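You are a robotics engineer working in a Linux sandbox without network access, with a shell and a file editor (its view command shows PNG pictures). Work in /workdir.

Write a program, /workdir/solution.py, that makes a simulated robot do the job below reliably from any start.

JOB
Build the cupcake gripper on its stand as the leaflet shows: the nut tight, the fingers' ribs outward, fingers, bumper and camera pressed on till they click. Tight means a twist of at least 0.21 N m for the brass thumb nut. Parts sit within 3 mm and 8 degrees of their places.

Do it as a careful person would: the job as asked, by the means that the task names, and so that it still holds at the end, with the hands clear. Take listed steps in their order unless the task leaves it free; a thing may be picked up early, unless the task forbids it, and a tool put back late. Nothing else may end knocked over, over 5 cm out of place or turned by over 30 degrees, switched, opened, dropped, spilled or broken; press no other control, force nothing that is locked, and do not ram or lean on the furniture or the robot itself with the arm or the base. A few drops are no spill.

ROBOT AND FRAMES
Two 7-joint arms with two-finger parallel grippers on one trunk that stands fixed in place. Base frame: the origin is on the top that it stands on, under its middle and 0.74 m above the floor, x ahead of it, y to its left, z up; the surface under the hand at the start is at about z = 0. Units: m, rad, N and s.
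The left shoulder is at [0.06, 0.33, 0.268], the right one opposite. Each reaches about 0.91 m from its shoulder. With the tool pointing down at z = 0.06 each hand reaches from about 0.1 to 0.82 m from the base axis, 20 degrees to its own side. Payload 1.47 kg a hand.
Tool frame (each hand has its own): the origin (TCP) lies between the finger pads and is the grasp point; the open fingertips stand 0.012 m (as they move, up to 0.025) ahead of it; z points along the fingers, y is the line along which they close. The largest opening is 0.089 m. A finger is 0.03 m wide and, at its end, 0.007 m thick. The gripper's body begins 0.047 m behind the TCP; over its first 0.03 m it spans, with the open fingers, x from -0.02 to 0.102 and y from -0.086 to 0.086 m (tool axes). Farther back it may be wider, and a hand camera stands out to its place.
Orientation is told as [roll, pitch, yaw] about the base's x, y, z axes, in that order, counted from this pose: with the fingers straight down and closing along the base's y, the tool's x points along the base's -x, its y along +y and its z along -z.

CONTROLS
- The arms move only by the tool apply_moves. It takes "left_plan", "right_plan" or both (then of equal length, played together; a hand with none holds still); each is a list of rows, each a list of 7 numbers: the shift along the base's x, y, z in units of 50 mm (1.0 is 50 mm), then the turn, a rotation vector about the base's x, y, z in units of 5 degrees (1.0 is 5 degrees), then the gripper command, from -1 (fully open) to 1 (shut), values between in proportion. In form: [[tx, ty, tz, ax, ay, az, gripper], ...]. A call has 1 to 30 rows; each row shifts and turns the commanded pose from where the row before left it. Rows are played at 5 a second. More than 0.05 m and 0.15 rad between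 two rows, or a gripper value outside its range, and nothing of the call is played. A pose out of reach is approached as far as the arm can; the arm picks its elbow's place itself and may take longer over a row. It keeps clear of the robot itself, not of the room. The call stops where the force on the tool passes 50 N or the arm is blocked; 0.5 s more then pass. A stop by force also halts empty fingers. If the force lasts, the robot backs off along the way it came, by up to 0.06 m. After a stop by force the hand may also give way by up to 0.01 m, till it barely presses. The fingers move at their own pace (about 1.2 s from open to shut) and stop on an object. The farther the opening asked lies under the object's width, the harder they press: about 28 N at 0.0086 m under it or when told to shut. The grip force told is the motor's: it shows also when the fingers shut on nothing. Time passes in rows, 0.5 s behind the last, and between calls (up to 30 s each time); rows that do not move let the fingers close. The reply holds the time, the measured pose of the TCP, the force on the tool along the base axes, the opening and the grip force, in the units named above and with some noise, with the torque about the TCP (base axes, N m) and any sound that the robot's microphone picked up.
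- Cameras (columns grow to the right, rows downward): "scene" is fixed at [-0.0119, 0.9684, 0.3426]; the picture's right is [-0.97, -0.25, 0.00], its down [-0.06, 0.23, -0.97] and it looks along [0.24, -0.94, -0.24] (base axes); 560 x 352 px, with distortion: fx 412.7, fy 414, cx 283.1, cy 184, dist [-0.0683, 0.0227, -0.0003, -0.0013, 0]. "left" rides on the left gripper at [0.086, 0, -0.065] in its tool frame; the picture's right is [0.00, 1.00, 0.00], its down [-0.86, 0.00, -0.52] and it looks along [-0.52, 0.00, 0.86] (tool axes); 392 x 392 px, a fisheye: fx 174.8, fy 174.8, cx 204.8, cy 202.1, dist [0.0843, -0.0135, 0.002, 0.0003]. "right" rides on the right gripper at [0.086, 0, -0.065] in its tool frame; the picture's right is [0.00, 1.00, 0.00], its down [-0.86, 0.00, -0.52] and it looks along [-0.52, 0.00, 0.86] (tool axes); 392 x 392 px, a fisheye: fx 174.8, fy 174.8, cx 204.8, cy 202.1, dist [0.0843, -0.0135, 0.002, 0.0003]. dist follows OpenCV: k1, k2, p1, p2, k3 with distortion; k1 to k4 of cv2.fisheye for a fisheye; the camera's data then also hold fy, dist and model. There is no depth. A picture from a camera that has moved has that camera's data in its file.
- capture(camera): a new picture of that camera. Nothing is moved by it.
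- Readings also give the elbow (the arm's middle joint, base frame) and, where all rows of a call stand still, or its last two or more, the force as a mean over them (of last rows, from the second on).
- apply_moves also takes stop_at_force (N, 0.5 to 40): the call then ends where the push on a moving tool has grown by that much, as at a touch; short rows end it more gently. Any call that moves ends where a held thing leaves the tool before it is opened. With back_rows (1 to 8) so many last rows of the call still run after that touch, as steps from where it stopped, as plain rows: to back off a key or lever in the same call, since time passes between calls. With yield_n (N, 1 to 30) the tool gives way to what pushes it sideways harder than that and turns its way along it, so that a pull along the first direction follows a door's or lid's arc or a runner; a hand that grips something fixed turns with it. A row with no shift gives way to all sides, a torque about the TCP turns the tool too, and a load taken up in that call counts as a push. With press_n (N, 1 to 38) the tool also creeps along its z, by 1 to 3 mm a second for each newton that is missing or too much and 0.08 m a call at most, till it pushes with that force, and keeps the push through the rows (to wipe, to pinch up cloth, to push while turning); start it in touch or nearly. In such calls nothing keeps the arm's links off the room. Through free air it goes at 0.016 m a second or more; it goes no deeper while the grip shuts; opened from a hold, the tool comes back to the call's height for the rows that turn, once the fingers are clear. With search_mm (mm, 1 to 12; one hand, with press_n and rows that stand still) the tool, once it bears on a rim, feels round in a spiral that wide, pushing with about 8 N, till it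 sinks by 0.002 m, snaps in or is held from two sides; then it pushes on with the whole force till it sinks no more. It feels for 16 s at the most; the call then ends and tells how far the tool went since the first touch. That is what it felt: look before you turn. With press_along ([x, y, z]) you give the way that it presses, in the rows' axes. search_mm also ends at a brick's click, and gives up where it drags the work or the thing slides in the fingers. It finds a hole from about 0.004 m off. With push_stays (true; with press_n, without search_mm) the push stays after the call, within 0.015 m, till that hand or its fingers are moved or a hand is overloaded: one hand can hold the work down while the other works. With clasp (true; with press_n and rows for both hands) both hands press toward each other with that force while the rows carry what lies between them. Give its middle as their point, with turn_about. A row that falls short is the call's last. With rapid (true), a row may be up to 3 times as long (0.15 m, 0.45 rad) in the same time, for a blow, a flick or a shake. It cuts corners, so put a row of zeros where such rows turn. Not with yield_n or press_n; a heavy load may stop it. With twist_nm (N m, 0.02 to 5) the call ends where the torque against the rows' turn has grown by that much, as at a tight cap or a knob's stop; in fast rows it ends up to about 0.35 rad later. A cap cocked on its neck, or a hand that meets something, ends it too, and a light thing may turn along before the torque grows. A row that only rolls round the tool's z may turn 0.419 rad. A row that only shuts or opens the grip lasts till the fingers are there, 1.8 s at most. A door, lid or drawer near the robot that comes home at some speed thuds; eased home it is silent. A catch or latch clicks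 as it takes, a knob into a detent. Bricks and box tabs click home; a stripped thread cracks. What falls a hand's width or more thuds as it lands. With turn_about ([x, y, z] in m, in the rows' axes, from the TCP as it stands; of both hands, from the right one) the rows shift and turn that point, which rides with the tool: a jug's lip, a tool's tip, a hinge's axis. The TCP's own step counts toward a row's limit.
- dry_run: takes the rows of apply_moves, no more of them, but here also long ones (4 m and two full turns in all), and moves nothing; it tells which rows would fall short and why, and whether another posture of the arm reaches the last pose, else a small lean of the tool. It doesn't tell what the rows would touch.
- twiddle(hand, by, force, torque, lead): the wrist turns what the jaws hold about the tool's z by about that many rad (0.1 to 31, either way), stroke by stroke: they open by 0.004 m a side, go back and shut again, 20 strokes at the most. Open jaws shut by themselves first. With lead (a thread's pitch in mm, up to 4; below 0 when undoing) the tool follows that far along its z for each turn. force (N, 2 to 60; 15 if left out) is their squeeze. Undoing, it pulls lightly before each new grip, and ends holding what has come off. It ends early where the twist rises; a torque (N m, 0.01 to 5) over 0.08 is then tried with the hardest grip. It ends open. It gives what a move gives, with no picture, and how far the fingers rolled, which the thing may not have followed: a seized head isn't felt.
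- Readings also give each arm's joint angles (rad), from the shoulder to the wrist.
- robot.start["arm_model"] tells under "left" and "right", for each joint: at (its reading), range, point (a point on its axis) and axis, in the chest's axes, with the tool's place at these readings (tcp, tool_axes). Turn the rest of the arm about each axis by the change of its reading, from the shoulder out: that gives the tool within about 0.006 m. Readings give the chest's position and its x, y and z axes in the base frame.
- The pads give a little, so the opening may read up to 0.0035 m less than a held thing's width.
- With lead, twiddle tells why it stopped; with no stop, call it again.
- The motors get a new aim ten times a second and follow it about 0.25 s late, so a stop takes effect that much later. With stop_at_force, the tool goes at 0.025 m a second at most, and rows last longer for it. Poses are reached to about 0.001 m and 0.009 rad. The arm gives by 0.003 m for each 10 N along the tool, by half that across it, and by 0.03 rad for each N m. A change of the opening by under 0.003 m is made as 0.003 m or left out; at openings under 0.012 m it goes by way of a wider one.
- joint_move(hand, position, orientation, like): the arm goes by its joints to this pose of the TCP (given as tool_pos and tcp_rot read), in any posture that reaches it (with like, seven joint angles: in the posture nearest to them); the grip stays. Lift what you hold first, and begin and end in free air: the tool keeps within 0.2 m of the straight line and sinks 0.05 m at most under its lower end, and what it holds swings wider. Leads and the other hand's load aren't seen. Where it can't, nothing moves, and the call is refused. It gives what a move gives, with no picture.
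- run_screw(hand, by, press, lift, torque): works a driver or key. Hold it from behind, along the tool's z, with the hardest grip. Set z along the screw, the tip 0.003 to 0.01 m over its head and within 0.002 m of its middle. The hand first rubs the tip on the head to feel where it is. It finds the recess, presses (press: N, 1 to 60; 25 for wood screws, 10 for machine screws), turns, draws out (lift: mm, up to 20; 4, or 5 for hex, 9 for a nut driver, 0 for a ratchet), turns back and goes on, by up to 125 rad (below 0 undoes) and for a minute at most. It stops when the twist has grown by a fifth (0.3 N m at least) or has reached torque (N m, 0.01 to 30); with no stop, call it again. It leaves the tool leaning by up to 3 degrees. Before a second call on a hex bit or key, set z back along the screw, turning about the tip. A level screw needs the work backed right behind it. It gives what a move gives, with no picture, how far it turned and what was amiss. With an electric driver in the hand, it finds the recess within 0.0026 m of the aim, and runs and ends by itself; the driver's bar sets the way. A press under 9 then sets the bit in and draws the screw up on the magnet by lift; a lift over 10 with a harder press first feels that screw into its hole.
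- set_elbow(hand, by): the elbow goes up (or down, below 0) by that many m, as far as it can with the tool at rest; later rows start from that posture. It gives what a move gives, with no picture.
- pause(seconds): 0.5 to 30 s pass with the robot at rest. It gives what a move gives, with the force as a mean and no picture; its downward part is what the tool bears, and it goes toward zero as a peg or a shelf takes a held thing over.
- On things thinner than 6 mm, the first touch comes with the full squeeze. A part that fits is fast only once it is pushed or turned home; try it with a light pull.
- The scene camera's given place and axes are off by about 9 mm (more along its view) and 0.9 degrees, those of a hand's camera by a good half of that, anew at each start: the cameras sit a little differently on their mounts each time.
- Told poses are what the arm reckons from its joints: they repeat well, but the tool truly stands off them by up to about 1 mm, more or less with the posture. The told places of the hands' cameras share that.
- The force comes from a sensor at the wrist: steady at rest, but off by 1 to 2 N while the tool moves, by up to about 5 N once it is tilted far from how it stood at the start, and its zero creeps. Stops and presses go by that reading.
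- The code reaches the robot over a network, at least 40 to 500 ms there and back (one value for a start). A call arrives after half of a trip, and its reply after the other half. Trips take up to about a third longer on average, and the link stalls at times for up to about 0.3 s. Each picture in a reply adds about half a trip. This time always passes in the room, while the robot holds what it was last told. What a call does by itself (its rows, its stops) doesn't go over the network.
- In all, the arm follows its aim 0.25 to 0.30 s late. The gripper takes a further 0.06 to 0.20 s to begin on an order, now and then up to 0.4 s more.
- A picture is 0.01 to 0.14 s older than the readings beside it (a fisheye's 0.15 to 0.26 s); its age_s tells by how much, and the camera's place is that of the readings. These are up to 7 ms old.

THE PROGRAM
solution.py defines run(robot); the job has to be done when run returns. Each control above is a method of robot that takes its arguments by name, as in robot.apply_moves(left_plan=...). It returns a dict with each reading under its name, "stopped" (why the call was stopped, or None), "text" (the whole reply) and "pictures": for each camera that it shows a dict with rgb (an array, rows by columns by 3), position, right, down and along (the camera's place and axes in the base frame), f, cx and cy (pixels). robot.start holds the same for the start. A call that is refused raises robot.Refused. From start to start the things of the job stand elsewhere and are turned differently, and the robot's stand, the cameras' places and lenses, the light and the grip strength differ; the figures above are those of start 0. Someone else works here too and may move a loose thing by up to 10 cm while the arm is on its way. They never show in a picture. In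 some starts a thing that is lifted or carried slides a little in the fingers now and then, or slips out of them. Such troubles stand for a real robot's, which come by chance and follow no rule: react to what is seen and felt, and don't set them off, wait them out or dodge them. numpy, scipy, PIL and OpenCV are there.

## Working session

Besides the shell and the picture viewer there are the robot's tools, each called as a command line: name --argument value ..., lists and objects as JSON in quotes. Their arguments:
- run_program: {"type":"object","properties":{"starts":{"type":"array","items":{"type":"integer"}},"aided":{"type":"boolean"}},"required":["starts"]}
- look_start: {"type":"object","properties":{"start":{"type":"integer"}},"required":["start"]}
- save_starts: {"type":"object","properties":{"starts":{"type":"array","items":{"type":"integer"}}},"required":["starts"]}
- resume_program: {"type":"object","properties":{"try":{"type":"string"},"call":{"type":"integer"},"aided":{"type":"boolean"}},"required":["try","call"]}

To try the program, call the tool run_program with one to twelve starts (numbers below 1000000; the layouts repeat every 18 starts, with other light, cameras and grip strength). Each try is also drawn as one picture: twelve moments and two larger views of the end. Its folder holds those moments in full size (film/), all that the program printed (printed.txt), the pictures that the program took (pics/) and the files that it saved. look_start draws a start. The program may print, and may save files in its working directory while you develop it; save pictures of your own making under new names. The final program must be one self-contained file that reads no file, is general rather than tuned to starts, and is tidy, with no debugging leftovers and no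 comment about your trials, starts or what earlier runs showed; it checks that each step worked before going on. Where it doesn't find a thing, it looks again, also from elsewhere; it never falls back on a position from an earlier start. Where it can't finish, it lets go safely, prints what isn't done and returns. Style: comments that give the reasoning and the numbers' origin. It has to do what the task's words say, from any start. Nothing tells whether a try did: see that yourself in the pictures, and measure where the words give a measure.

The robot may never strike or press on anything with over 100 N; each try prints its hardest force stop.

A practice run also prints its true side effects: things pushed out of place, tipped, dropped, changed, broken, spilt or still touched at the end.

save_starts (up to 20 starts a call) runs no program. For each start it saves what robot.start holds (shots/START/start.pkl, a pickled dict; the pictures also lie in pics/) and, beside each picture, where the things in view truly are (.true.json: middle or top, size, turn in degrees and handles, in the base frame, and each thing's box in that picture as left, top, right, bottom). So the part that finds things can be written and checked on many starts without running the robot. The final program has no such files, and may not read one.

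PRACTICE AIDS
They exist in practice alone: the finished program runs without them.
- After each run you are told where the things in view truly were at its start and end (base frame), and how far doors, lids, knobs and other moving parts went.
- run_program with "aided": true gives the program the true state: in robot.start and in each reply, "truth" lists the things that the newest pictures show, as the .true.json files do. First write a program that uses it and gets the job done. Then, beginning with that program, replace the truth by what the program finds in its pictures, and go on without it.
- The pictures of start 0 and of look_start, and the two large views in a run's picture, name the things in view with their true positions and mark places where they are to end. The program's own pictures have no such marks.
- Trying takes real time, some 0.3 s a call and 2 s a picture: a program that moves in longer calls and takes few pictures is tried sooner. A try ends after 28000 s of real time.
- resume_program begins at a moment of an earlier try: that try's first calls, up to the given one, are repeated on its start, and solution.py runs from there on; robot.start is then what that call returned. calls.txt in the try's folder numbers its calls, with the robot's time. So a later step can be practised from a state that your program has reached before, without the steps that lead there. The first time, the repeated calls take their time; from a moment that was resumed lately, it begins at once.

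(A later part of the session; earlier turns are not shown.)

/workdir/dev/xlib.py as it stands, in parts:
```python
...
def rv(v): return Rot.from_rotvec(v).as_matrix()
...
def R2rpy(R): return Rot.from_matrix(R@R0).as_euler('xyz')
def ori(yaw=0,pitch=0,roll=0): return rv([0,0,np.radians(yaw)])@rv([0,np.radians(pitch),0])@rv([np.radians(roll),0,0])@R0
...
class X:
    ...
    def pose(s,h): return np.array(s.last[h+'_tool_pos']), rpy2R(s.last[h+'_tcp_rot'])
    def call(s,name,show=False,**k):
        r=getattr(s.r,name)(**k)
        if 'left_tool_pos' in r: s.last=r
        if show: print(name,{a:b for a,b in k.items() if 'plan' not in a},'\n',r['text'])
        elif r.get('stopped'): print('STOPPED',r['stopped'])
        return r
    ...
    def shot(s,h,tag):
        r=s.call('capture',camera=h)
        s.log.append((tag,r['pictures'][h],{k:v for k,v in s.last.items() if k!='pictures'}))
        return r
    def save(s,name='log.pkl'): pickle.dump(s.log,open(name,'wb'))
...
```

View /workdir/tmp/a.png

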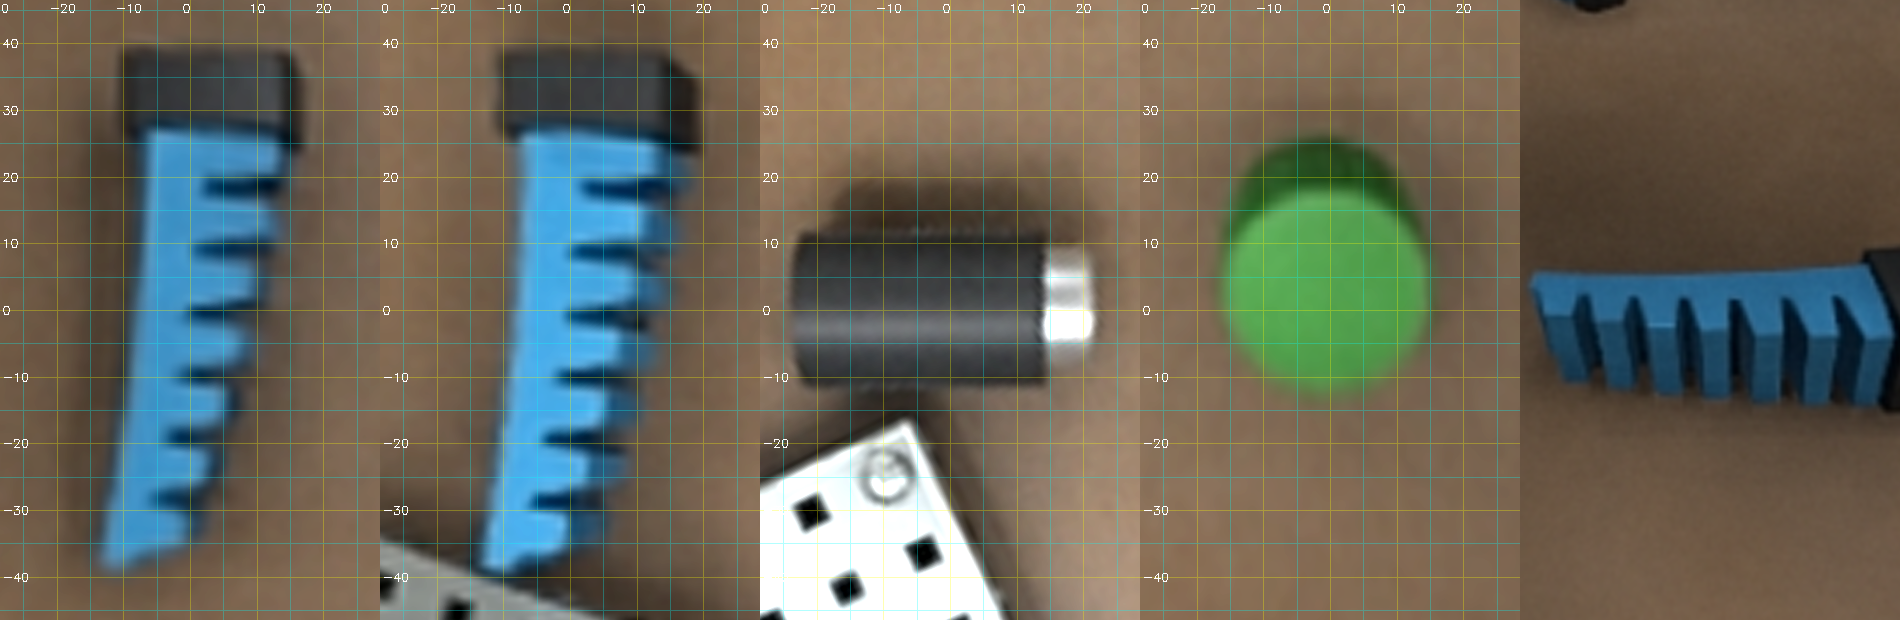

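View /workdir/tmp/b.png

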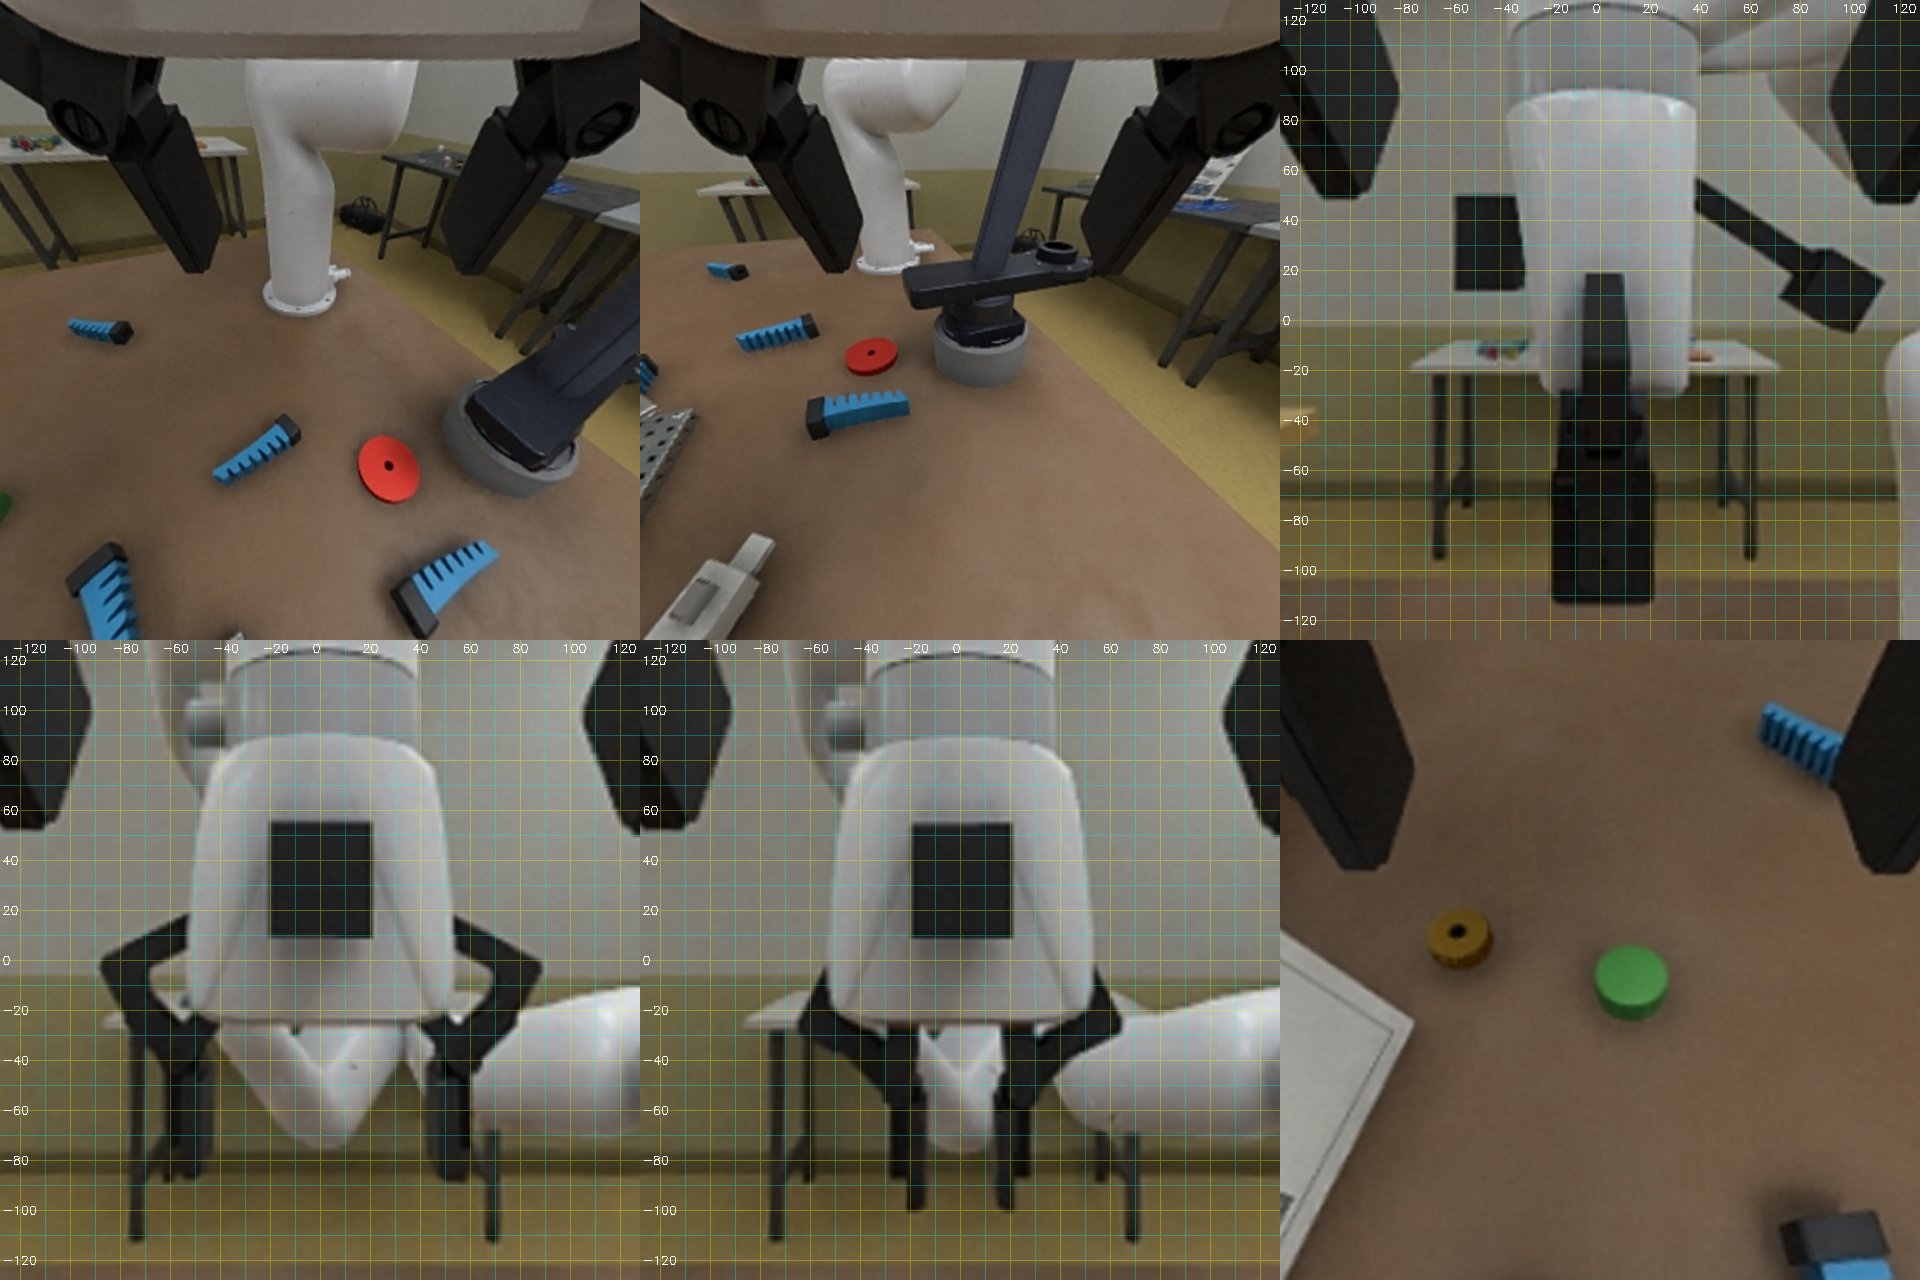

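```bash
cd /workdir; cat > dev/kin0.py <<'EOF'
def skew(v): return np.array([[0,-v[2],v[1]],[v[2],0,-v[0]],[-v[1],v[0],0]])
class Kin:
    def __init__(s,start,h):
        m=start['arm_model'][h]; c=np.array(start['chest position'])
        s.at=np.array(m['at']); s.lo,s.hi=np.array(m['range']).T
        s.pt=np.array(m['point'])+c; s.ax=np.array(m['axis']); s.ax/=np.linalg.norm(s.ax,axis=1)[:,None]
        s.tcp=np.array(m['tcp'])+c; s.R=np.array(m['tool_axes']).T
        s.K=np.array([skew(a) for a in s.ax]); s.K2=s.K@s.K
    def fk(s,q):
        q=np.atleast_2d(q); d=q-s.at; n=len(q)
        R=np.tile(np.eye(3),(n,1,1)); t=np.zeros((n,3)); P=np.empty((n,7,3)); A=np.empty((n,7,3))
        for i in range(7):
            P[:,i]=R@s.pt[i]+t; A[:,i]=R@s.ax[i]
            R=R@(np.eye(3)+np.sin(d[:,i])[:,None,None]*s.K[i]+(1-np.cos(d[:,i]))[:,None,None]*s.K2[i])
            t=P[:,i]-R@s.pt[i]
        return R@s.tcp+t,R@s.R,P,A
    def ik(s,p,R,q,pref=None,w=np.array([0,0,1.,0,0,0,0]),it=60):
        q=np.atleast_2d(np.array(q,float)).copy()
        for k in range(it):
            pp,RR,P,A=s.fk(q)
            e=np.concatenate([p-pp,0.3*Rot.from_matrix(R@RR.transpose(0,2,1)).as_rotvec()],1)
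            J=np.concatenate([np.cross(A,pp[:,None]-P),0.3*A],2).transpose(0,2,1)
            Ji=J.transpose(0,2,1)@np.linalg.inv(J@J.transpose(0,2,1)+1e-4*np.eye(6))
            z=np.zeros_like(q) if pref is None or k>it-6 else 0.5*w*(pref-q)
            dq=z+(Ji@(e[...,None]-J@z[...,None]))[...,0]
            q+=dq*np.minimum(1,0.4/np.abs(dq).max(1,keepdims=True).clip(1e-9))
        q[:,6]=(q[:,6]+np.pi)%(2*np.pi)-np.pi
        return q,np.linalg.norm(e,axis=1)
    def planar(s,p,R,j7=None):
        az=np.arctan2(p[1]-s.pt[0,1],p[0]-s.pt[0,0])*s.ax[0,2]
        seeds=np.array([[az,0.2,0,1.6,0,1.2,j] for j in (-2,0,2)])
        q,e=s.ik(np.array(p),R,seeds,pref=np.zeros(7)); i=np.argmin(e+1e-3*np.abs(q[:,4]))
        return q[i],e[i]
def jm(x,h,p,R,q=None,**k):
    if not hasattr(x,'kin'): x.kin={a:Kin(x.r.start,a) for a in ('left','right')}
    if q is None: q,e=x.kin[h].planar(p,R)
    t=x.last['time_s']
    r=x.call('joint_move',hand=h,position=[float(v) for v in p],orientation=[float(v) for v in R2rpy(R)],like=[float(v) for v in q],**k)
    print('jm',h,np.round(q,2),'->',np.round(r[h+'_joint angles'],2),round(r['time_s']-t,1),'s')
    return r
EOF
cat > dev/e4.py <<'EOF'
def run(robot):
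    x=X(robot); D=[]
    def go(h,p,R):
        p0,Ra=x.pose(h); q0=x.last[h+'_joint angles']; t=x.last['time_s']
        x.go(h,p,R,still=1); p1,R1=x.pose(h)
        D.append((h,q0,p0,Ra,np.array(p),R,x.last[h+'_joint angles']))
        print('  go',p,x.last[h+'_joint angles'],'err',np.round((p1-p)*1000,1),round(np.degrees(Rot.from_matrix(R1@R.T).magnitude()),2),round(x.last['time_s']-t,1))
    jm(x,'right',[0.25,-0.6,0.35],ori(180))
    jm(x,'left',[0.35,0.35,0.3],ori(150))
    go('left',[0.35,0.35,0.3],ori(150))
    go('left',[0.35,0.35,0.3],ori(150))
    go('left',[0.35,0.35,0.15],ori(150))
    go('left',[0.35,0.35,0.15],ori(90))
    go('left',[0.34,0.07,0.2],ori(90))
    go('left',[0.34,0.07,0.2],ori(180))
    go('left',[0.3,-0.2,0.2],ori(180))
    go('left',[0.3,-0.2,0.2],ori(130,30))
    go('left',[0.34,0.07,0.25],ori(180))
    go('left',[0.35,0.55,0.2],ori(180))
    go('left',[0.65,0.5,0.2],ori(180))
    go('left',[0.35,0.35,0.3],ori(150))
    jm(x,'left',[0.25,0.6,0.35],ori(180))
    jm(x,'right',[0.35,-0.35,0.3],ori(-150))
    go('right',[0.35,-0.35,0.15],ori(-150))
    go('right',[0.34,0.07,0.2],ori(-90))
    go('right',[0.35,-0.35,0.15],ori(-150))
    go('right',[0.55,-0.4,0.15],ori(-150))
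    go('right',[0.25,-0.35,0.15],ori(-150))
    pickle.dump(D,open('D.pkl','wb'))
EOF
cat dev/xlib.py dev/kin0.py dev/e4.py > solution.py
```

```text
(no output)
```

run_program --starts '[0]'

```text
start 0: the program ran to its end; ended at 60 s after 21 calls; force stops 0; side effects: none; picture: runs/005_start0/film.png
truly, at the start (base frame, m): orange cross hub middle [0.393, 0.222, 0.008], turned 82.0 degrees; white finger mount middle [0.118, 0.465, 0.019], turned -123.0 degrees; white finger mount middle [0.351, 0.345, 0.019], turned 111.0 degrees; white finger mount middle [0.454, 0.088, 0.019], turned 90.0 degrees; white finger mount middle [0.196, 0.14, 0.019], turned 57.0 degrees; red clamp disc middle [0.116, -0.035, 0.005], turned -21.0 degrees; brass thumb nut middle [0.506, -0.17, 0.008], turned 98.0 degrees; green palm bumper middle [0.423, -0.167, 0.009], turned 175.0 degrees; black camera middle [0.429, -0.019, 0.012], turned -115.0 degrees; blue finger middle [0.129, 0.041, 0.011], turned -88.0 degrees; blue finger middle [0.351, -0.359, 0.011], turned 60.0 degrees; blue finger middle [0.33, -0.051, 0.011], turned -160.0 degrees; blue finger middle [0.216, -0.102, 0.011], turned 107.0 degrees; cupcake gripper leaflet middle [0.608, 0.083, 0.133], turned -90.0 degrees; parts board middle [0.25, 0.305, 0.008], turned -90.0 degrees
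truly, at the end (base frame, m): orange cross hub middle [0.393, 0.222, 0.008], turned 82.0 degrees; white finger mount middle [0.118, 0.465, 0.019], turned -123.0 degrees; white finger mount middle [0.351, 0.345, 0.019], turned 111.0 degrees; white finger mount middle [0.454, 0.088, 0.019], turned 90.0 degrees; white finger mount middle [0.196, 0.14, 0.019], turned 57.0 degrees; red clamp disc middle [0.116, -0.035, 0.005], turned -21.0 degrees; brass thumb nut middle [0.506, -0.17, 0.008], turned 98.0 degrees; green palm bumper middle [0.423, -0.167, 0.009], turned 175.0 degrees; black camera middle [0.429, -0.019, 0.012], turned -115.0 degrees; blue finger middle [0.129, 0.041, 0.011], turned -88.0 degrees; blue finger middle [0.351, -0.359, 0.011], turned 60.0 degrees; blue finger middle [0.33, -0.051, 0.011], turned -160.0 degrees; blue finger middle [0.216, -0.102, 0.011], turned 107.0 degrees
jm right [-0.96 -0.5  -0.    2.16  0.    1.48 -0.96] -> [-0.95 -0.5  -0.01  2.16 -0.    1.48 -0.95] 2.9 s
jm left [-0.07 -0.65 -0.    2.41 -0.    1.39 -0.59] -> [-0.06 -0.65 -0.01  2.41 -0.    1.39 -0.59] 2.9 s
  go [0.35, 0.35, 0.3] [-0.059, -0.653, -0.007, 2.407, -0.003, 1.386, -0.583] err [ 0.1 -0.1 -0.1] 0.31 1.2
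  go [0.35, 0.35, 0.3] [-0.056, -0.653, -0.01, 2.407, -0.005, 1.386, -0.592] err [ 0.1 -0.1 -0.1] 0.21 1.1
  go [0.35, 0.35, 0.15] [-0.051, -0.527, -0.017, 2.763, -0.01, 0.909, -0.586] err [-0.3 -0.4  0.2] 0.31 2.0
  go [0.35, 0.35, 0.15] [0.154, -0.545, -0.22, 2.768, -0.152, 0.911, -1.51] err [-0.2 -0.5  0.2] 0.47 3.1
  go [0.34, 0.07, 0.2] [0.478, -0.272, 0.258, 2.396, 0.077, 1.011, -0.885] err [-1.   0.2  0.4] 0.28 2.9
  go [0.34, 0.07, 0.2] [0.276, -0.29, 0.443, 2.396, 0.145, 1.009, 0.623] err [ 1.6  0.6 -0.1] 0.32 4.1
  go [0.3, -0.2, 0.2] [0.613, 0.48, 0.668, 1.592, -0.318, 1.18, 1.346] err [-0.9 -0.5 -0.2] 0.15 3.0
  go [0.3, -0.2, 0.2] [0.454, 0.185, 0.721, 2.135, -0.639, 0.429, 0.794] err [ 0.5  0.1 -0.3] 0.36 3.1
  go [0.34, 0.07, 0.25] [0.232, -0.349, 0.463, 2.288, 0.164, 1.171, 0.602] err [-0.1 -0.3  0.8] 0.31 3.1
  go [0.35, 0.55, 0.2] [-0.168, -0.36, -0.452, 2.449, -0.182, 1.026, -0.499] err [-0.2  1.  -0.2] 0.03 4.4
  go [0.65, 0.5, 0.2] [-0.059, 0.536, -0.297, 1.415, 0.161, 1.213, -0.374] err [ 0.3 -0.3 -1.1] 0.03 3.1
  go [0.35, 0.35, 0.3] [0.112, -0.66, -0.133, 2.405, -0.084, 1.393, -0.499] err [ 0.1 -0.1 -0.2] 0.26 3.3
jm left [-0.96 -0.5  -0.    2.16  0.    1.48 -0.96] -> [-0.95 -0.5  -0.01  2.16 -0.01  1.48 -0.95] 2.3 s
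jm right [-0.07 -0.65 -0.    2.41  0.    1.39 -0.59] -> [-0.06 -0.65 -0.    2.41 -0.    1.39 -0.58] 2.1 s
  go [0.35, -0.35, 0.15] [-0.052, -0.532, -0.017, 2.768, -0.01, 0.904, -0.588] err [-0.7 -0.3 -0.2] 0.23 2.2
  go [0.34, 0.07, 0.2] [0.487, 0.099, 0.483, 2.019, -0.051, 1.033, -0.569] err [ 1.1 -0.6 -0.4] 0.34 3.9
  go [0.35, -0.35, 0.15] [-0.058, -0.531, -0.016, 2.766, -0.007, 0.908, -0.592] err [-0.6 -0.7  0.1] 0.17 3.9
  go [0.55, -0.4, 0.15] [-0.08, 0.178, -0.063, 2.058, 0.016, 0.909, -0.679] err [1.4 0.1 0.2] 0.21 2.4
  go [0.25, -0.35, 0.15] [-0.077, -1.08, -0.026, 3.033, -0.03, 1.183, -0.604] err [-0.8  0.   0.1] 0.43 3.1
```

```bash
cd /workdir; cat runs/005_start0/printed.txt
```

```text
jm right [-0.96 -0.5  -0.    2.16  0.    1.48 -0.96] -> [-0.95 -0.5  -0.01  2.16 -0.    1.48 -0.95] 2.9 s
jm left [-0.07 -0.65 -0.    2.41 -0.    1.39 -0.59] -> [-0.06 -0.65 -0.01  2.41 -0.    1.39 -0.59] 2.9 s
  go [0.35, 0.35, 0.3] [-0.059, -0.653, -0.007, 2.407, -0.003, 1.386, -0.583] err [ 0.1 -0.1 -0.1] 0.31 1.2
  go [0.35, 0.35, 0.3] [-0.056, -0.653, -0.01, 2.407, -0.005, 1.386, -0.592] err [ 0.1 -0.1 -0.1] 0.21 1.1
  go [0.35, 0.35, 0.15] [-0.051, -0.527, -0.017, 2.763, -0.01, 0.909, -0.586] err [-0.3 -0.4  0.2] 0.31 2.0
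  go [0.35, 0.35, 0.15] [0.154, -0.545, -0.22, 2.768, -0.152, 0.911, -1.51] err [-0.2 -0.5  0.2] 0.47 3.1
  go [0.34, 0.07, 0.2] [0.478, -0.272, 0.258, 2.396, 0.077, 1.011, -0.885] err [-1.   0.2  0.4] 0.28 2.9
  go [0.34, 0.07, 0.2] [0.276, -0.29, 0.443, 2.396, 0.145, 1.009, 0.623] err [ 1.6  0.6 -0.1] 0.32 4.1
  go [0.3, -0.2, 0.2] [0.613, 0.48, 0.668, 1.592, -0.318, 1.18, 1.346] err [-0.9 -0.5 -0.2] 0.15 3.0
  go [0.3, -0.2, 0.2] [0.454, 0.185, 0.721, 2.135, -0.639, 0.429, 0.794] err [ 0.5  0.1 -0.3] 0.36 3.1
  go [0.34, 0.07, 0.25] [0.232, -0.349, 0.463, 2.288, 0.164, 1.171, 0.602] err [-0.1 -0.3  0.8] 0.31 3.1
  go [0.35, 0.55, 0.2] [-0.168, -0.36, -0.452, 2.449, -0.182, 1.026, -0.499] err [-0.2  1.  -0.2] 0.03 4.4
  go [0.65, 0.5, 0.2] [-0.059, 0.536, -0.297, 1.415, 0.161, 1.213, -0.374] err [ 0.3 -0.3 -1.1] 0.03 3.1
  go [0.35, 0.35, 0.3] [0.112, -0.66, -0.133, 2.405, -0.084, 1.393, -0.499] err [ 0.1 -0.1 -0.2] 0.26 3.3
jm left [-0.96 -0.5  -0.    2.16  0.    1.48 -0.96] -> [-0.95 -0.5  -0.01  2.16 -0.01  1.48 -0.95] 2.3 s
jm right [-0.07 -0.65 -0.    2.41  0.    1.39 -0.59] -> [-0.06 -0.65 -0.    2.41 -0.    1.39 -0.58] 2.1 s
  go [0.35, -0.35, 0.15] [-0.052, -0.532, -0.017, 2.768, -0.01, 0.904, -0.588] err [-0.7 -0.3 -0.2] 0.23 2.2
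  go [0.34, 0.07, 0.2] [0.487, 0.099, 0.483, 2.019, -0.051, 1.033, -0.569] err [ 1.1 -0.6 -0.4] 0.34 3.9
  go [0.35, -0.35, 0.15] [-0.058, -0.531, -0.016, 2.766, -0.007, 0.908, -0.592] err [-0.6 -0.7  0.1] 0.17 3.9
  go [0.55, -0.4, 0.15] [-0.08, 0.178, -0.063, 2.058, 0.016, 0.909, -0.679] err [1.4 0.1 0.2] 0.21 2.4
  go [0.25, -0.35, 0.15] [-0.077, -1.08, -0.026, 3.033, -0.03, 1.183, -0.604] err [-0.8  0.   0.1] 0.43 3.1
```

```bash
cd /workdir; cat > dev/t1.py <<'EOF'
exec(open('dev/xlib.py').read()); exec(open('dev/kin0.py').read())
st=pickle.load(open('shots/0/start.pkl','rb')); K={h:Kin(st,h) for h in ('left','right')}
for h,q0,p0,Ra,p,R,q1 in pickle.load(open('runs/005_start0/D.pkl','rb')):
    q=np.array(q0); w=Rot.from_matrix(R@Ra.T).as_rotvec(); n=12
    for i in range(1,n+1): q,e=K[h].ik(p0+(p-p0)*i/n,rv(w*i/n)@Ra,q,it=3)
    pp,RR,_,_=K[h].fk(q1)
    print(np.round(q[0]-q1,2),np.round((pp[0]-p)*1000,1))
EOF
python3 dev/t1.py
```

```text
[ 0.  0. -0. -0. -0.  0. -0.] [ 0.3 -0.4 -0.2]
[-0.  0.  0. -0.  0.  0.  0.] [ 0.3 -0.1 -0.3]
[-0.01 -0.    0.01  0.    0.   -0.   -0.  ] [-0.1 -0.5  0.2]
[-0.01  0.   -0.   -0.    0.01  0.   -0.01] [-0.6 -0.8 -0.2]
[-0.01  0.    0.01 -0.    0.01 -0.   -0.01] [-0.6  0.3  0.5]
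[-0.    0.    0.   -0.    0.    0.01  0.01] [ 1.5  0.5 -0.1]
[ 0.01 -0.   -0.01 -0.    0.01 -0.   -0.01] [-0.7 -0.1 -0.4]
[-0.02  0.    0.02  0.   -0.01 -0.    0.  ] [-0.2 -0.2  0.1]
[-0.03 -0.    0.02 -0.    0.01  0.   -0.01] [-0.1 -0.3  0.7]
[ 0.01 -0.   -0.    0.   -0.    0.    0.  ] [-0.2  1.  -0.1]
[ 0.02  0.   -0.02  0.    0.01  0.   -0.01] [ 1.  -0.6 -0.3]
[ 0.02 -0.   -0.02 -0.   -0.01  0.    0.01] [-0.1 -0.1 -0. ]
[-0.01  0.    0.01 -0.    0.    0.    0.  ] [-0.3  0.2 -0.1]
[-0.02  0.    0.02 -0.   -0.01  0.    0.  ] [ 1.8 -0.8  0.1]
[ 0.01  0.   -0.   -0.   -0.01 -0.    0.01] [-0.7 -0.9  0.1]
[-0.   -0.01  0.    0.01 -0.   -0.    0.  ] [ 1.2  0.8 -0.4]
[-0.    0.01  0.   -0.01  0.01 -0.   -0.  ] [-0.6 -0.3  0. ]
```

```bash
cd /workdir; cat > dev/xl2.py <<'EOF'
S=np.array([0.340,0.070])
def G(w): return float(np.clip(1-2*w/0.0887,-1,1))
def tip(w): return 0.012-0.042+np.sqrt(0.055**2-(w/2-0.0089)**2)
def brief(x,h,tag,r=None):
    r=r or x.last
    extra=[l for l in r['text'].split('\n') if not l.startswith(('left_','right_','chest','time_s')) and 'joints allow' not in l]
    print(f"[{tag}] t={r['time_s']} p={r[h+'_tool_pos']} rot={np.round(np.degrees(r[h+'_tcp_rot']),1)} F={r[h+'_contact_force']} T={r[h+'_ft_torque']} w={r[h+'_width']} gf={r[h+'_grasp_force']}",extra)
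def truth(x,h,name,near,tag=''):
    r=x.shot(h,name+' '+tag); T=[t for t in r['truth'] if name in t['name']]
    if not T: print('not seen',name); return None
    t=min(T,key=lambda t:np.linalg.norm(np.array(t['centre'][:2])-near[:2])); print('   truth',tag,t['name'],t['centre'],t['yaw'],t['tilt'],t['foot_top_z']); return t
def grip(x,h,w=None):
    x.g[h]=1. if w is None else G(w)
    return x.call('apply_moves',**{h+'_plan':[[0,0,0,0,0,0,x.g[h]]]*3})
def j7(x,h,p,R):
    if not hasattr(x,'kin'): x.kin={a:Kin(x.r.start,a) for a in ('left','right')}
    return x.kin[h].planar(p,R)[0][6]
def carry(x,h,p,yaw,**k):
    p0,R=x.pose(h); y0=np.degrees(R2rpy(R)[2]); q0=x.last[h+'_joint angles'][6]; q1=j7(x,h,p,ori(yaw))
    az=np.degrees(np.arctan2(p[1]-x.kin[h].pt[0,1],p[0]-0.06)-np.arctan2(p0[1]-x.kin[h].pt[0,1],p0[0]-0.06))
    want=az+np.degrees(q1-q0)*x.kin[h].ax[6,2]; d=(yaw-y0-want+180)%360-180+want
    if abs(d)>150: x.go(h,(p0+p)/2,ori(y0+d/2))
    return x.go(h,p,ori(yaw),**k)
def fine(x,h,p,R=None):
    x.go(h,p,R,still=1); return x.go(h,p,R,still=1)
def press(x,h,n,search=None,rows=3,**k):
    if search: k['search_mm']=search
    return x.call('apply_moves',**{h+'_plan':[[0,0,0,0,0,0,x.g[h]]]*rows},press_n=n,**k)
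def up(x,h,z,**k):
    p,R=x.pose(h); return x.go(h,[p[0],p[1],z],**k)
def pick(x,h,name,near,ztip,w,wo,place,rel,sym=180,off=0.,pyaws=(0,)):
    """rel: tool yaw minus part yaw"""
    near=np.array(near); jm(x,h,[near[0],near[1],0.2],ori(150 if h=='left' else -150)); grip(x,h,wo)
    t=truth(x,h,name,near); c=np.array(t['centre']); a=np.radians(t['yaw']); c[:2]+=off*np.array([np.cos(a),np.sin(a)])
    opts=[(max(abs(j7(x,h,[c[0],c[1],0.1],ori(t['yaw']+rel+k))),abs(j7(x,h,[*place,0.15],ori(py+rel+k)))),t['yaw']+rel+k,py+rel+k) for k in range(0,360,sym) for py in pyaws]
    _,y,yp=min(opts); carry(x,h,np.array([c[0],c[1],0.15]),y)
    fine(x,h,[c[0],c[1],ztip+tip(w)],ori(y)); brief(x,h,'at grasp'); grip(x,h); brief(x,h,'gripped'); truth(x,h,name,c,'gripped')
    return yp
EOF
cat > dev/e5.py <<'EOF'
def run(robot):
    x=X(robot); h='left'
    jm(x,'right',[0.25,-0.6,0.35],ori(180))
    yp=pick(x,h,'hub',[0.393,0.222],0.002,0.078,0.0887,S,45,90,pyaws=(0,90,180,270))
    up(x,h,0.15); carry(x,h,np.array([*S,0.15]),yp); fine(x,h,[*S,0.145],ori(yp)); brief(x,h,'above'); truth(x,h,'hub',S,'above')
    x.go(h,[*S,0.081],stop_at_force=5); brief(x,h,'down'); truth(x,h,'hub',S,'down')
    press(x,h,10,4); brief(x,h,'search'); truth(x,h,'hub',S,'searched')
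    grip(x,h,0.0887); up(x,h,0.2); truth(x,h,'hub',S,'released')
    for near,sy in (([0.351,0.345],90),([0.196,0.14],180),([0.454,0.088],0)):
        P=S+0.0435*np.array([np.cos(np.radians(sy)),np.sin(np.radians(sy))])
        yp=pick(x,h,'mount',near,0.016,0.0235,0.05,P,0,180,0.003,(sy,))
        up(x,h,0.16); carry(x,h,np.array([*P,0.16]),yp); fine(x,h,[*P,0.125],ori(yp)); brief(x,h,'above'); truth(x,h,'mount',P,'above')
        x.go(h,[*P,0.106],stop_at_force=4); brief(x,h,'down'); truth(x,h,'mount',P,'down')
        press(x,h,10,4); brief(x,h,'search'); truth(x,h,'mount',P,'searched')
        grip(x,h,0.036); up(x,h,0.2); truth(x,h,'mount',P,'released')
    x.save()
EOF
cat dev/xlib.py dev/kin0.py dev/xl2.py dev/e5.py > solution.py
```

```text
(no output)
```

run_program --starts '[0]' --aided true

```text
start 0: the program ran to its end; ended at 158 s after 81 calls; force stops 0; side effects: none; picture: runs/006_start0/film.png
truly, at the start (base frame, m): orange cross hub middle [0.393, 0.222, 0.008], turned 82.0 degrees; white finger mount middle [0.118, 0.465, 0.019], turned -123.0 degrees; white finger mount middle [0.351, 0.345, 0.019], turned 111.0 degrees; white finger mount middle [0.454, 0.088, 0.019], turned 90.0 degrees; white finger mount middle [0.196, 0.14, 0.019], turned 57.0 degrees; red clamp disc middle [0.116, -0.035, 0.005], turned -21.0 degrees; brass thumb nut middle [0.506, -0.17, 0.008], turned 98.0 degrees; green palm bumper middle [0.423, -0.167, 0.009], turned 175.0 degrees; black camera middle [0.429, -0.019, 0.012], turned -115.0 degrees; blue finger middle [0.129, 0.041, 0.011], turned -88.0 degrees; blue finger middle [0.351, -0.359, 0.011], turned 60.0 degrees; blue finger middle [0.33, -0.051, 0.011], turned -160.0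 degrees; blue finger middle [0.216, -0.102, 0.011], turned 107.0 degrees; cupcake gripper leaflet middle [0.608, 0.083, 0.133], turned -90.0 degrees; parts board middle [0.25, 0.305, 0.008], turned -90.0 degrees
truly, at the end (base frame, m): orange cross hub middle [0.34, 0.07, 0.074], turned 89.0 degrees; white finger mount middle [0.118, 0.465, 0.019], turned -123.0 degrees; white finger mount middle [0.418, 0.357, 0.019], turned 107.0 degrees; white finger mount middle [0.381, 0.07, 0.087], turned 0.0 degrees; white finger mount middle [0.299, 0.071, 0.087], turned 179.0 degrees; red clamp disc middle [0.116, -0.035, 0.005], turned -21.0 degrees; brass thumb nut middle [0.506, -0.17, 0.008], turned 98.0 degrees; green palm bumper middle [0.423, -0.167, 0.009], turned 175.0 degrees; black camera middle [0.429, -0.019, 0.012], turned -115.0 degrees; blue finger middle [0.129, 0.041, 0.011], turned -88.0 degrees; blue finger middle [0.351, -0.359, 0.011], turned 60.0 degrees; blue finger middle [0.33, -0.051, 0.011], turned -160.0 degrees; blue finger middle [0.216, -0.102, 0.011], turned 107.0 degrees; cupcake gripper leaflet middle [0.608, 0.083, 0.133], turned -90.0 degrees; parts board middle [0.25, 0.305, 0.008], turned -90.0 degrees
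(left hand): it sank and bears again, or is held from two sides; the commanded pose is now the measured one
[search] t=121.1 p=[0.2954, 0.0722, 0.1083] rot=[  0.2   1.  179.5] F=[-0.3, -0.5, 1.4] T=[0.04, 0.04, -0.02] w=0.024 gf=28.1 ['the left tool went since the first touch: [-0.0019, 0.0032, -0.0131]', 'stopped in row 3 (left hand): it sank and bears again, or is held from two sides; the commanded pose is now the measured one']
   truth searched white finger mount [0.298, 0.073, 0.087] 179.0 1 [0.068, 0.106]
   truth released white finger mount [0.298, 0.073, 0.087] 180.0 0 [0.068, 0.106]
jm left [0.55 0.01 0.   2.12 0.   1.02 0.03] -> [ 0.59  0.   -0.04  2.12  0.    1.02  0.03] 2.2 s
   truth  white finger mount [0.454, 0.088, 0.019] 90.0 0 [0.0, 0.038]
[at grasp] t=136.6 p=[0.4565, 0.0918, 0.0439] rot=[ -0.4  -0.5 -89.8] F=[5.4, 5.1, 11.0] T=[-0.18, 0.8, -0.26] w=0.0495 gf=0.1 []
[gripped] t=138.8 p=[0.4509, 0.0901, 0.0374] rot=[  0.3   0.3 -89.8] F=[0.3, -0.4, 0.2] T=[0.06, 0.07, -0.02] w=0.024 gf=28.0 []
   truth gripped white finger mount [0.451, 0.088, 0.02] 90.0 0 [0.001, 0.039]
[above] t=147.2 p=[0.3839, 0.0697, 0.1248] rot=[ 1.000e-01 -2.000e-01  1.798e+02] F=[0.3, -0.4, -0.2] T=[0.07, 0.05, 0.0] w=0.024 gf=27.9 []
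   truth above white finger mount [0.381, 0.07, 0.107] 0.0 1 [0.088, 0.126]
STOPPED stopped in row 1 (left hand): the force on the tool changed by as much as was asked; the commanded pose now lies on the row's line, as far along as the tool got
[down] t=148.9 p=[0.3842, 0.0702, 0.1178] rot=[ 1.000e-01 -2.000e-01  1.798e+02] F=[-0.2, -0.3, 1.2] T=[0.09, 0.02, -0.01] w=0.024 gf=27.7 ["stopped in row 1 (left hand): the force on the tool changed by as much as was asked; the commanded pose now lies on the row's line, as far along as the tool got"]
   truth down white finger mount [0.382, 0.071, 0.1] 0.0 1 [0.081, 0.119]
STOPPED stopped in row 3 (left hand): it sank and bears again, or is held from two sides; the commanded pose is now the measured one
[search] t=154.0 p=[0.3836, 0.0694, 0.1069] rot=[1.000e-01 0.000e+00 1.796e+02] F=[-0.1, 0.2, 1.5] T=[0.11, -0.02, -0.02] w=0.024 gf=27.6 ['the left tool went since the first touch: [-0.0009, -0.0004, -0.0107]', 'stopped in row 3 (left hand): it sank and bears again, or is held from two sides; the commanded pose is now the measured one']
   truth searched white finger mount [0.381, 0.07, 0.089] 0.0 1 [0.07, 0.108]
   truth released white finger mount [0.381, 0.07, 0.087] 0.0 0 [0.068, 0.106]
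```

```bash
cd /workdir; cat runs/006_start0/printed.txt | head -40
```

```text
jm right [-0.96 -0.5  -0.    2.16  0.    1.48 -0.96] -> [-0.94 -0.5  -0.01  2.16 -0.    1.48 -0.96] 2.8 s
jm left [ 0.31 -0.37 -0.    2.5   0.    1.02 -0.21] -> [ 0.32 -0.37 -0.01  2.49 -0.    1.02 -0.21] 3.4 s
   truth  orange cross hub [0.393, 0.222, 0.008] 82.0 0 [0.0, 0.015]
[at grasp] t=12.8 p=[0.3931, 0.2215, 0.0178] rot=[-1.000e-01  1.000e-01  1.271e+02] F=[0.0, -0.1, 0.4] T=[0.01, 0.0, -0.01] w=0.0887 gf=0.1 []
[gripped] t=14.8 p=[0.3932, 0.2215, 0.018] rot=[0.000e+00 1.000e-01 1.271e+02] F=[0.2, -0.1, 0.3] T=[-0.02, -0.05, -0.02] w=0.0775 gf=27.2 []
   truth gripped orange cross hub [0.393, 0.222, 0.008] 82.0 0 [0.0, 0.015]
[above] t=21.2 p=[0.3399, 0.0701, 0.1448] rot=[ -0.4  -0.4 135.2] F=[-0.1, -0.1, -1.0] T=[0.01, -0.01, -0.01] w=0.0775 gf=27.0 []
   truth above orange cross hub [0.34, 0.071, 0.134] 90.0 1 [0.126, 0.142]
STOPPED stopped in row 3 (left hand): the force on the tool changed by as much as was asked; the commanded pose now lies on the row's line, as far along as the tool got
[down] t=25.0 p=[0.3406, 0.0695, 0.0844] rot=[ -0.4  -0.3 135.2] F=[0.1, 0.6, 0.9] T=[-0.05, 0.01, 0.01] w=0.0775 gf=26.4 ["stopped in row 3 (left hand): the force on the tool changed by as much as was asked; the commanded pose now lies on the row's line, as far along as the tool got"]
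   truth down orange cross hub [0.34, 0.07, 0.074] 90.0 0 [0.066, 0.082]
[search] t=42.7 p=[0.3396, 0.0703, 0.084] rot=[-1.000e-01 -4.000e-01  1.349e+02] F=[4.8, -0.8, 11.1] T=[0.0, 0.24, 0.18] w=0.0775 gf=26.8 ['the left tool went since the first touch: [-0.001, 0.0007, -0.0002]']
   truth searched orange cross hub [0.339, 0.071, 0.074] 90.0 0 [0.066, 0.081]
   truth released orange cross hub [0.339, 0.071, 0.074] 90.0 0 [0.066, 0.081]
jm left [-0.05 -0.61 -0.    2.66  0.    1.08 -0.58] -> [-0.04 -0.61 -0.01  2.66 -0.    1.08 -0.57] 1.9 s
   truth  white finger mount [0.351, 0.345, 0.019] 111.0 0 [0.0, 0.038]
[at grasp] t=55.8 p=[0.3498, 0.3476, 0.0403] rot=[-1.00e-01  4.00e-01  1.11e+02] F=[-0.2, 0.1, 0.3] T=[-0.01, -0.02, 0.0] w=0.05 gf=0.0 []
[gripped] t=58.0 p=[0.3499, 0.3476, 0.0403] rot=[-1.00e-01  4.00e-01  1.11e+02] F=[-0.3, 0.1, 0.3] T=[-0.02, -0.04, 0.0] w=0.0 gf=22.8 []
   truth gripped white finger mount [0.418, 0.357, 0.019] 107.0 0 [0.0, 0.038]
[above] t=66.1 p=[0.3403, 0.1129, 0.1247] rot=[ 0.2 -0.1 90.1] F=[-0.2, -0.1, 0.2] T=[0.04, -0.02, -0.01] w=0.0 gf=23.1 []
   truth above white finger mount [0.454, 0.088, 0.019] 90.0 0 [0.0, 0.038]
STOPPED stopped in row 1 (left hand): the force on the tool changed by as much as was asked; the commanded pose now lies on the row's line, as far along as the tool got
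[down] t=68.2 p=[0.3396, 0.1141, 0.1059] rot=[ 0.2 -0.1 90.1] F=[-0.2, 0.1, 0.7] T=[0.03, -0.01, -0.01] w=0.0 gf=23.0 ["stopped in row 1 (left hand): the force on the tool changed by as much as was asked; the commanded pose now lies on the row's line, as far along as the tool got"]
   truth down white finger mount [0.454, 0.088, 0.019] 90.0 0 [0.0, 0.038]
[search] t=85.8 p=[0.3434, 0.1099, 0.1057] rot=[-0.1  0.  89.8] F=[1.7, 3.1, 6.2] T=[0.08, -0.03, -0.01] w=0.0 gf=21.9 ['the left tool went since the first touch: [0.0025, -0.0035, 0.0]']
   truth searched white finger mount [0.454, 0.088, 0.019] 90.0 0 [0.0, 0.038]
   truth released white finger mount [0.454, 0.088, 0.019] 90.0 0 [0.0, 0.038]
jm left [ 0.95 -0.87 -0.    2.81  0.    1.2   0.43] -> [ 0.92 -0.87  0.02  2.81  0.02  1.2   0.4 ] 2.7 s
   truth  white finger mount [0.196, 0.14, 0.019] 57.0 0 [0.0, 0.038]
[at grasp] t=102.1 p=[0.1981, 0.1422, 0.0406] rot=[-0.3 -0.1 57. ] F=[-0.2, -0.1, 0.2] T=[0.03, -0.02, -0.01] w=0.05 gf=0.1 []
[gripped] t=104.1 p=[0.1982, 0.142, 0.0406] rot=[-0.1  0.2 57.1] F=[0.1, 0.0, 0.2] T=[0.03, 0.01, 0.01] w=0.024 gf=27.6 []
   truth gripped white finger mount [0.196, 0.14, 0.019] 57.0 0 [0.0, 0.038]
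[above] t=113.5 p=[0.2968, 0.0708, 0.1249] rot=[1.000e-01 1.000e-01 1.799e+02] F=[-0.2, -0.2, -0.1] T=[0.04, -0.02, 0.0] w=0.024 gf=27.8 []
   truth above white finger mount [0.299, 0.071, 0.104] 180.0 0 [0.084, 0.123]
STOPPED stopped in row 1 (left hand): the force on the tool changed by as much as was asked; the commanded pose now lies on the row's line, as far along as the tool got
[down] t=115.0 p=[0.2973, 0.0697, 0.1215] rot=[1.000e-01 1.000e-01 1.799e+02] F=[0.0, -0.6, 0.9] T=[0.04, -0.01, -0.02] w=0.024 gf=27.9 ["stopped in row 1 (left hand): the force on the tool changed by as much as was asked; the commanded pose now lies on the row's line, as far along as the tool got"]
   truth down white finger mount [0.3, 0.07, 0.1] 180.0 0 [0.081, 0.119]
STOPPED stopped in row 3 (left hand): it sank and bears again, or is held from two sides; the commanded pose is now the measured one
[search] t=121.1 p=[0.2954, 0.0722, 0.1083] rot=[  0.2   1.  179.5] F=[-0.3, -0.5, 1.4] T=[0.04, 0.04, -0.02] w=0.024 gf=28.1 ['the left tool went since the first touch: [-0.0019, 0.0032, -0.0131]', 'stopped in row 3 (left hand): it sank and bears again, or is held from two sides; the commanded pose is now the measured one']
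   truth searched white finger mount [0.298, 0.073, 0.087] 179.0 1 [0.068, 0.106]
```

```bash
cd /workdir; tail -2 runs/006_start0/calls.txt; cat > dev/e6.py <<'EOF'
def run(robot):
    x=X(robot); h='left'; x.last=robot.pause(seconds=0.5)
    if 'arm_model' not in robot.start: robot.start.update({k:v for k,v in pickle.load(open('/workdir/shots/0/start.pkl','rb')).items() if k in('arm_model','chest position')})
    for near,sy in (([0.418,0.357],90),):
        P=S+0.044*np.array([np.cos(np.radians(sy)),np.sin(np.radians(sy))])
        yp=pick(x,h,'mount',near,0.016,0.0235,0.05,P,0,180,0.003,(sy,))
        up(x,h,0.16); carry(x,h,np.array([*P,0.16]),yp); fine(x,h,[*P,0.125],ori(yp)); brief(x,h,'above'); truth(x,h,'mount',P,'above')
        x.go(h,[*P,0.106],stop_at_force=4); brief(x,h,'down'); truth(x,h,'mount',P,'down')
        if x.pose(h)[0][2]>0.112: press(x,h,10,4); brief(x,h,'search'); truth(x,h,'mount',P,'searched')
        grip(x,h,0.036); up(x,h,0.25); truth(x,h,'mount',P,'released')
    jm(x,'left',[0.25,0.6,0.35],ori(180)); h='right'
    yp=pick(x,h,'disc',[0.116,-0.035],0.001,0.056,0.075,S,21+0,360,0,(-135-21,-45-21))
    up(x,h,0.16); carry(x,h,np.array([*S,0.16]),yp); fine(x,h,[*S,0.148],ori(yp)); brief(x,h,'above'); truth(x,h,'disc',S,'above')
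    x.go(h,[*S,0.11],stop_at_force=4); brief(x,h,'down'); truth(x,h,'disc',S,'down')
    if x.pose(h)[0][2]>0.135: press(x,h,5,4); brief(x,h,'search'); truth(x,h,'disc',S,'searched')
    grip(x,h,0.066); up(x,h,0.25); truth(x,h,'disc',S,'released')
    yp=pick(x,h,'nut',[0.506,-0.17],0.004,0.028,0.05,S,0,90,0,(-135,-45))
    up(x,h,0.16); carry(x,h,np.array([*S,0.16]),yp); fine(x,h,[*S,0.155],ori(yp)); brief(x,h,'above'); truth(x,h,'nut',S,'above')
    x.go(h,[*S,0.12],stop_at_force=4); brief(x,h,'down'); truth(x,h,'nut',S,'down')
    x.save()
EOF
cat dev/xlib.py dev/kin0.py dev/xl2.py dev/e6.py > solution.py
```

```text
80 157.3 s apply_moves
81 157.4 s capture
```

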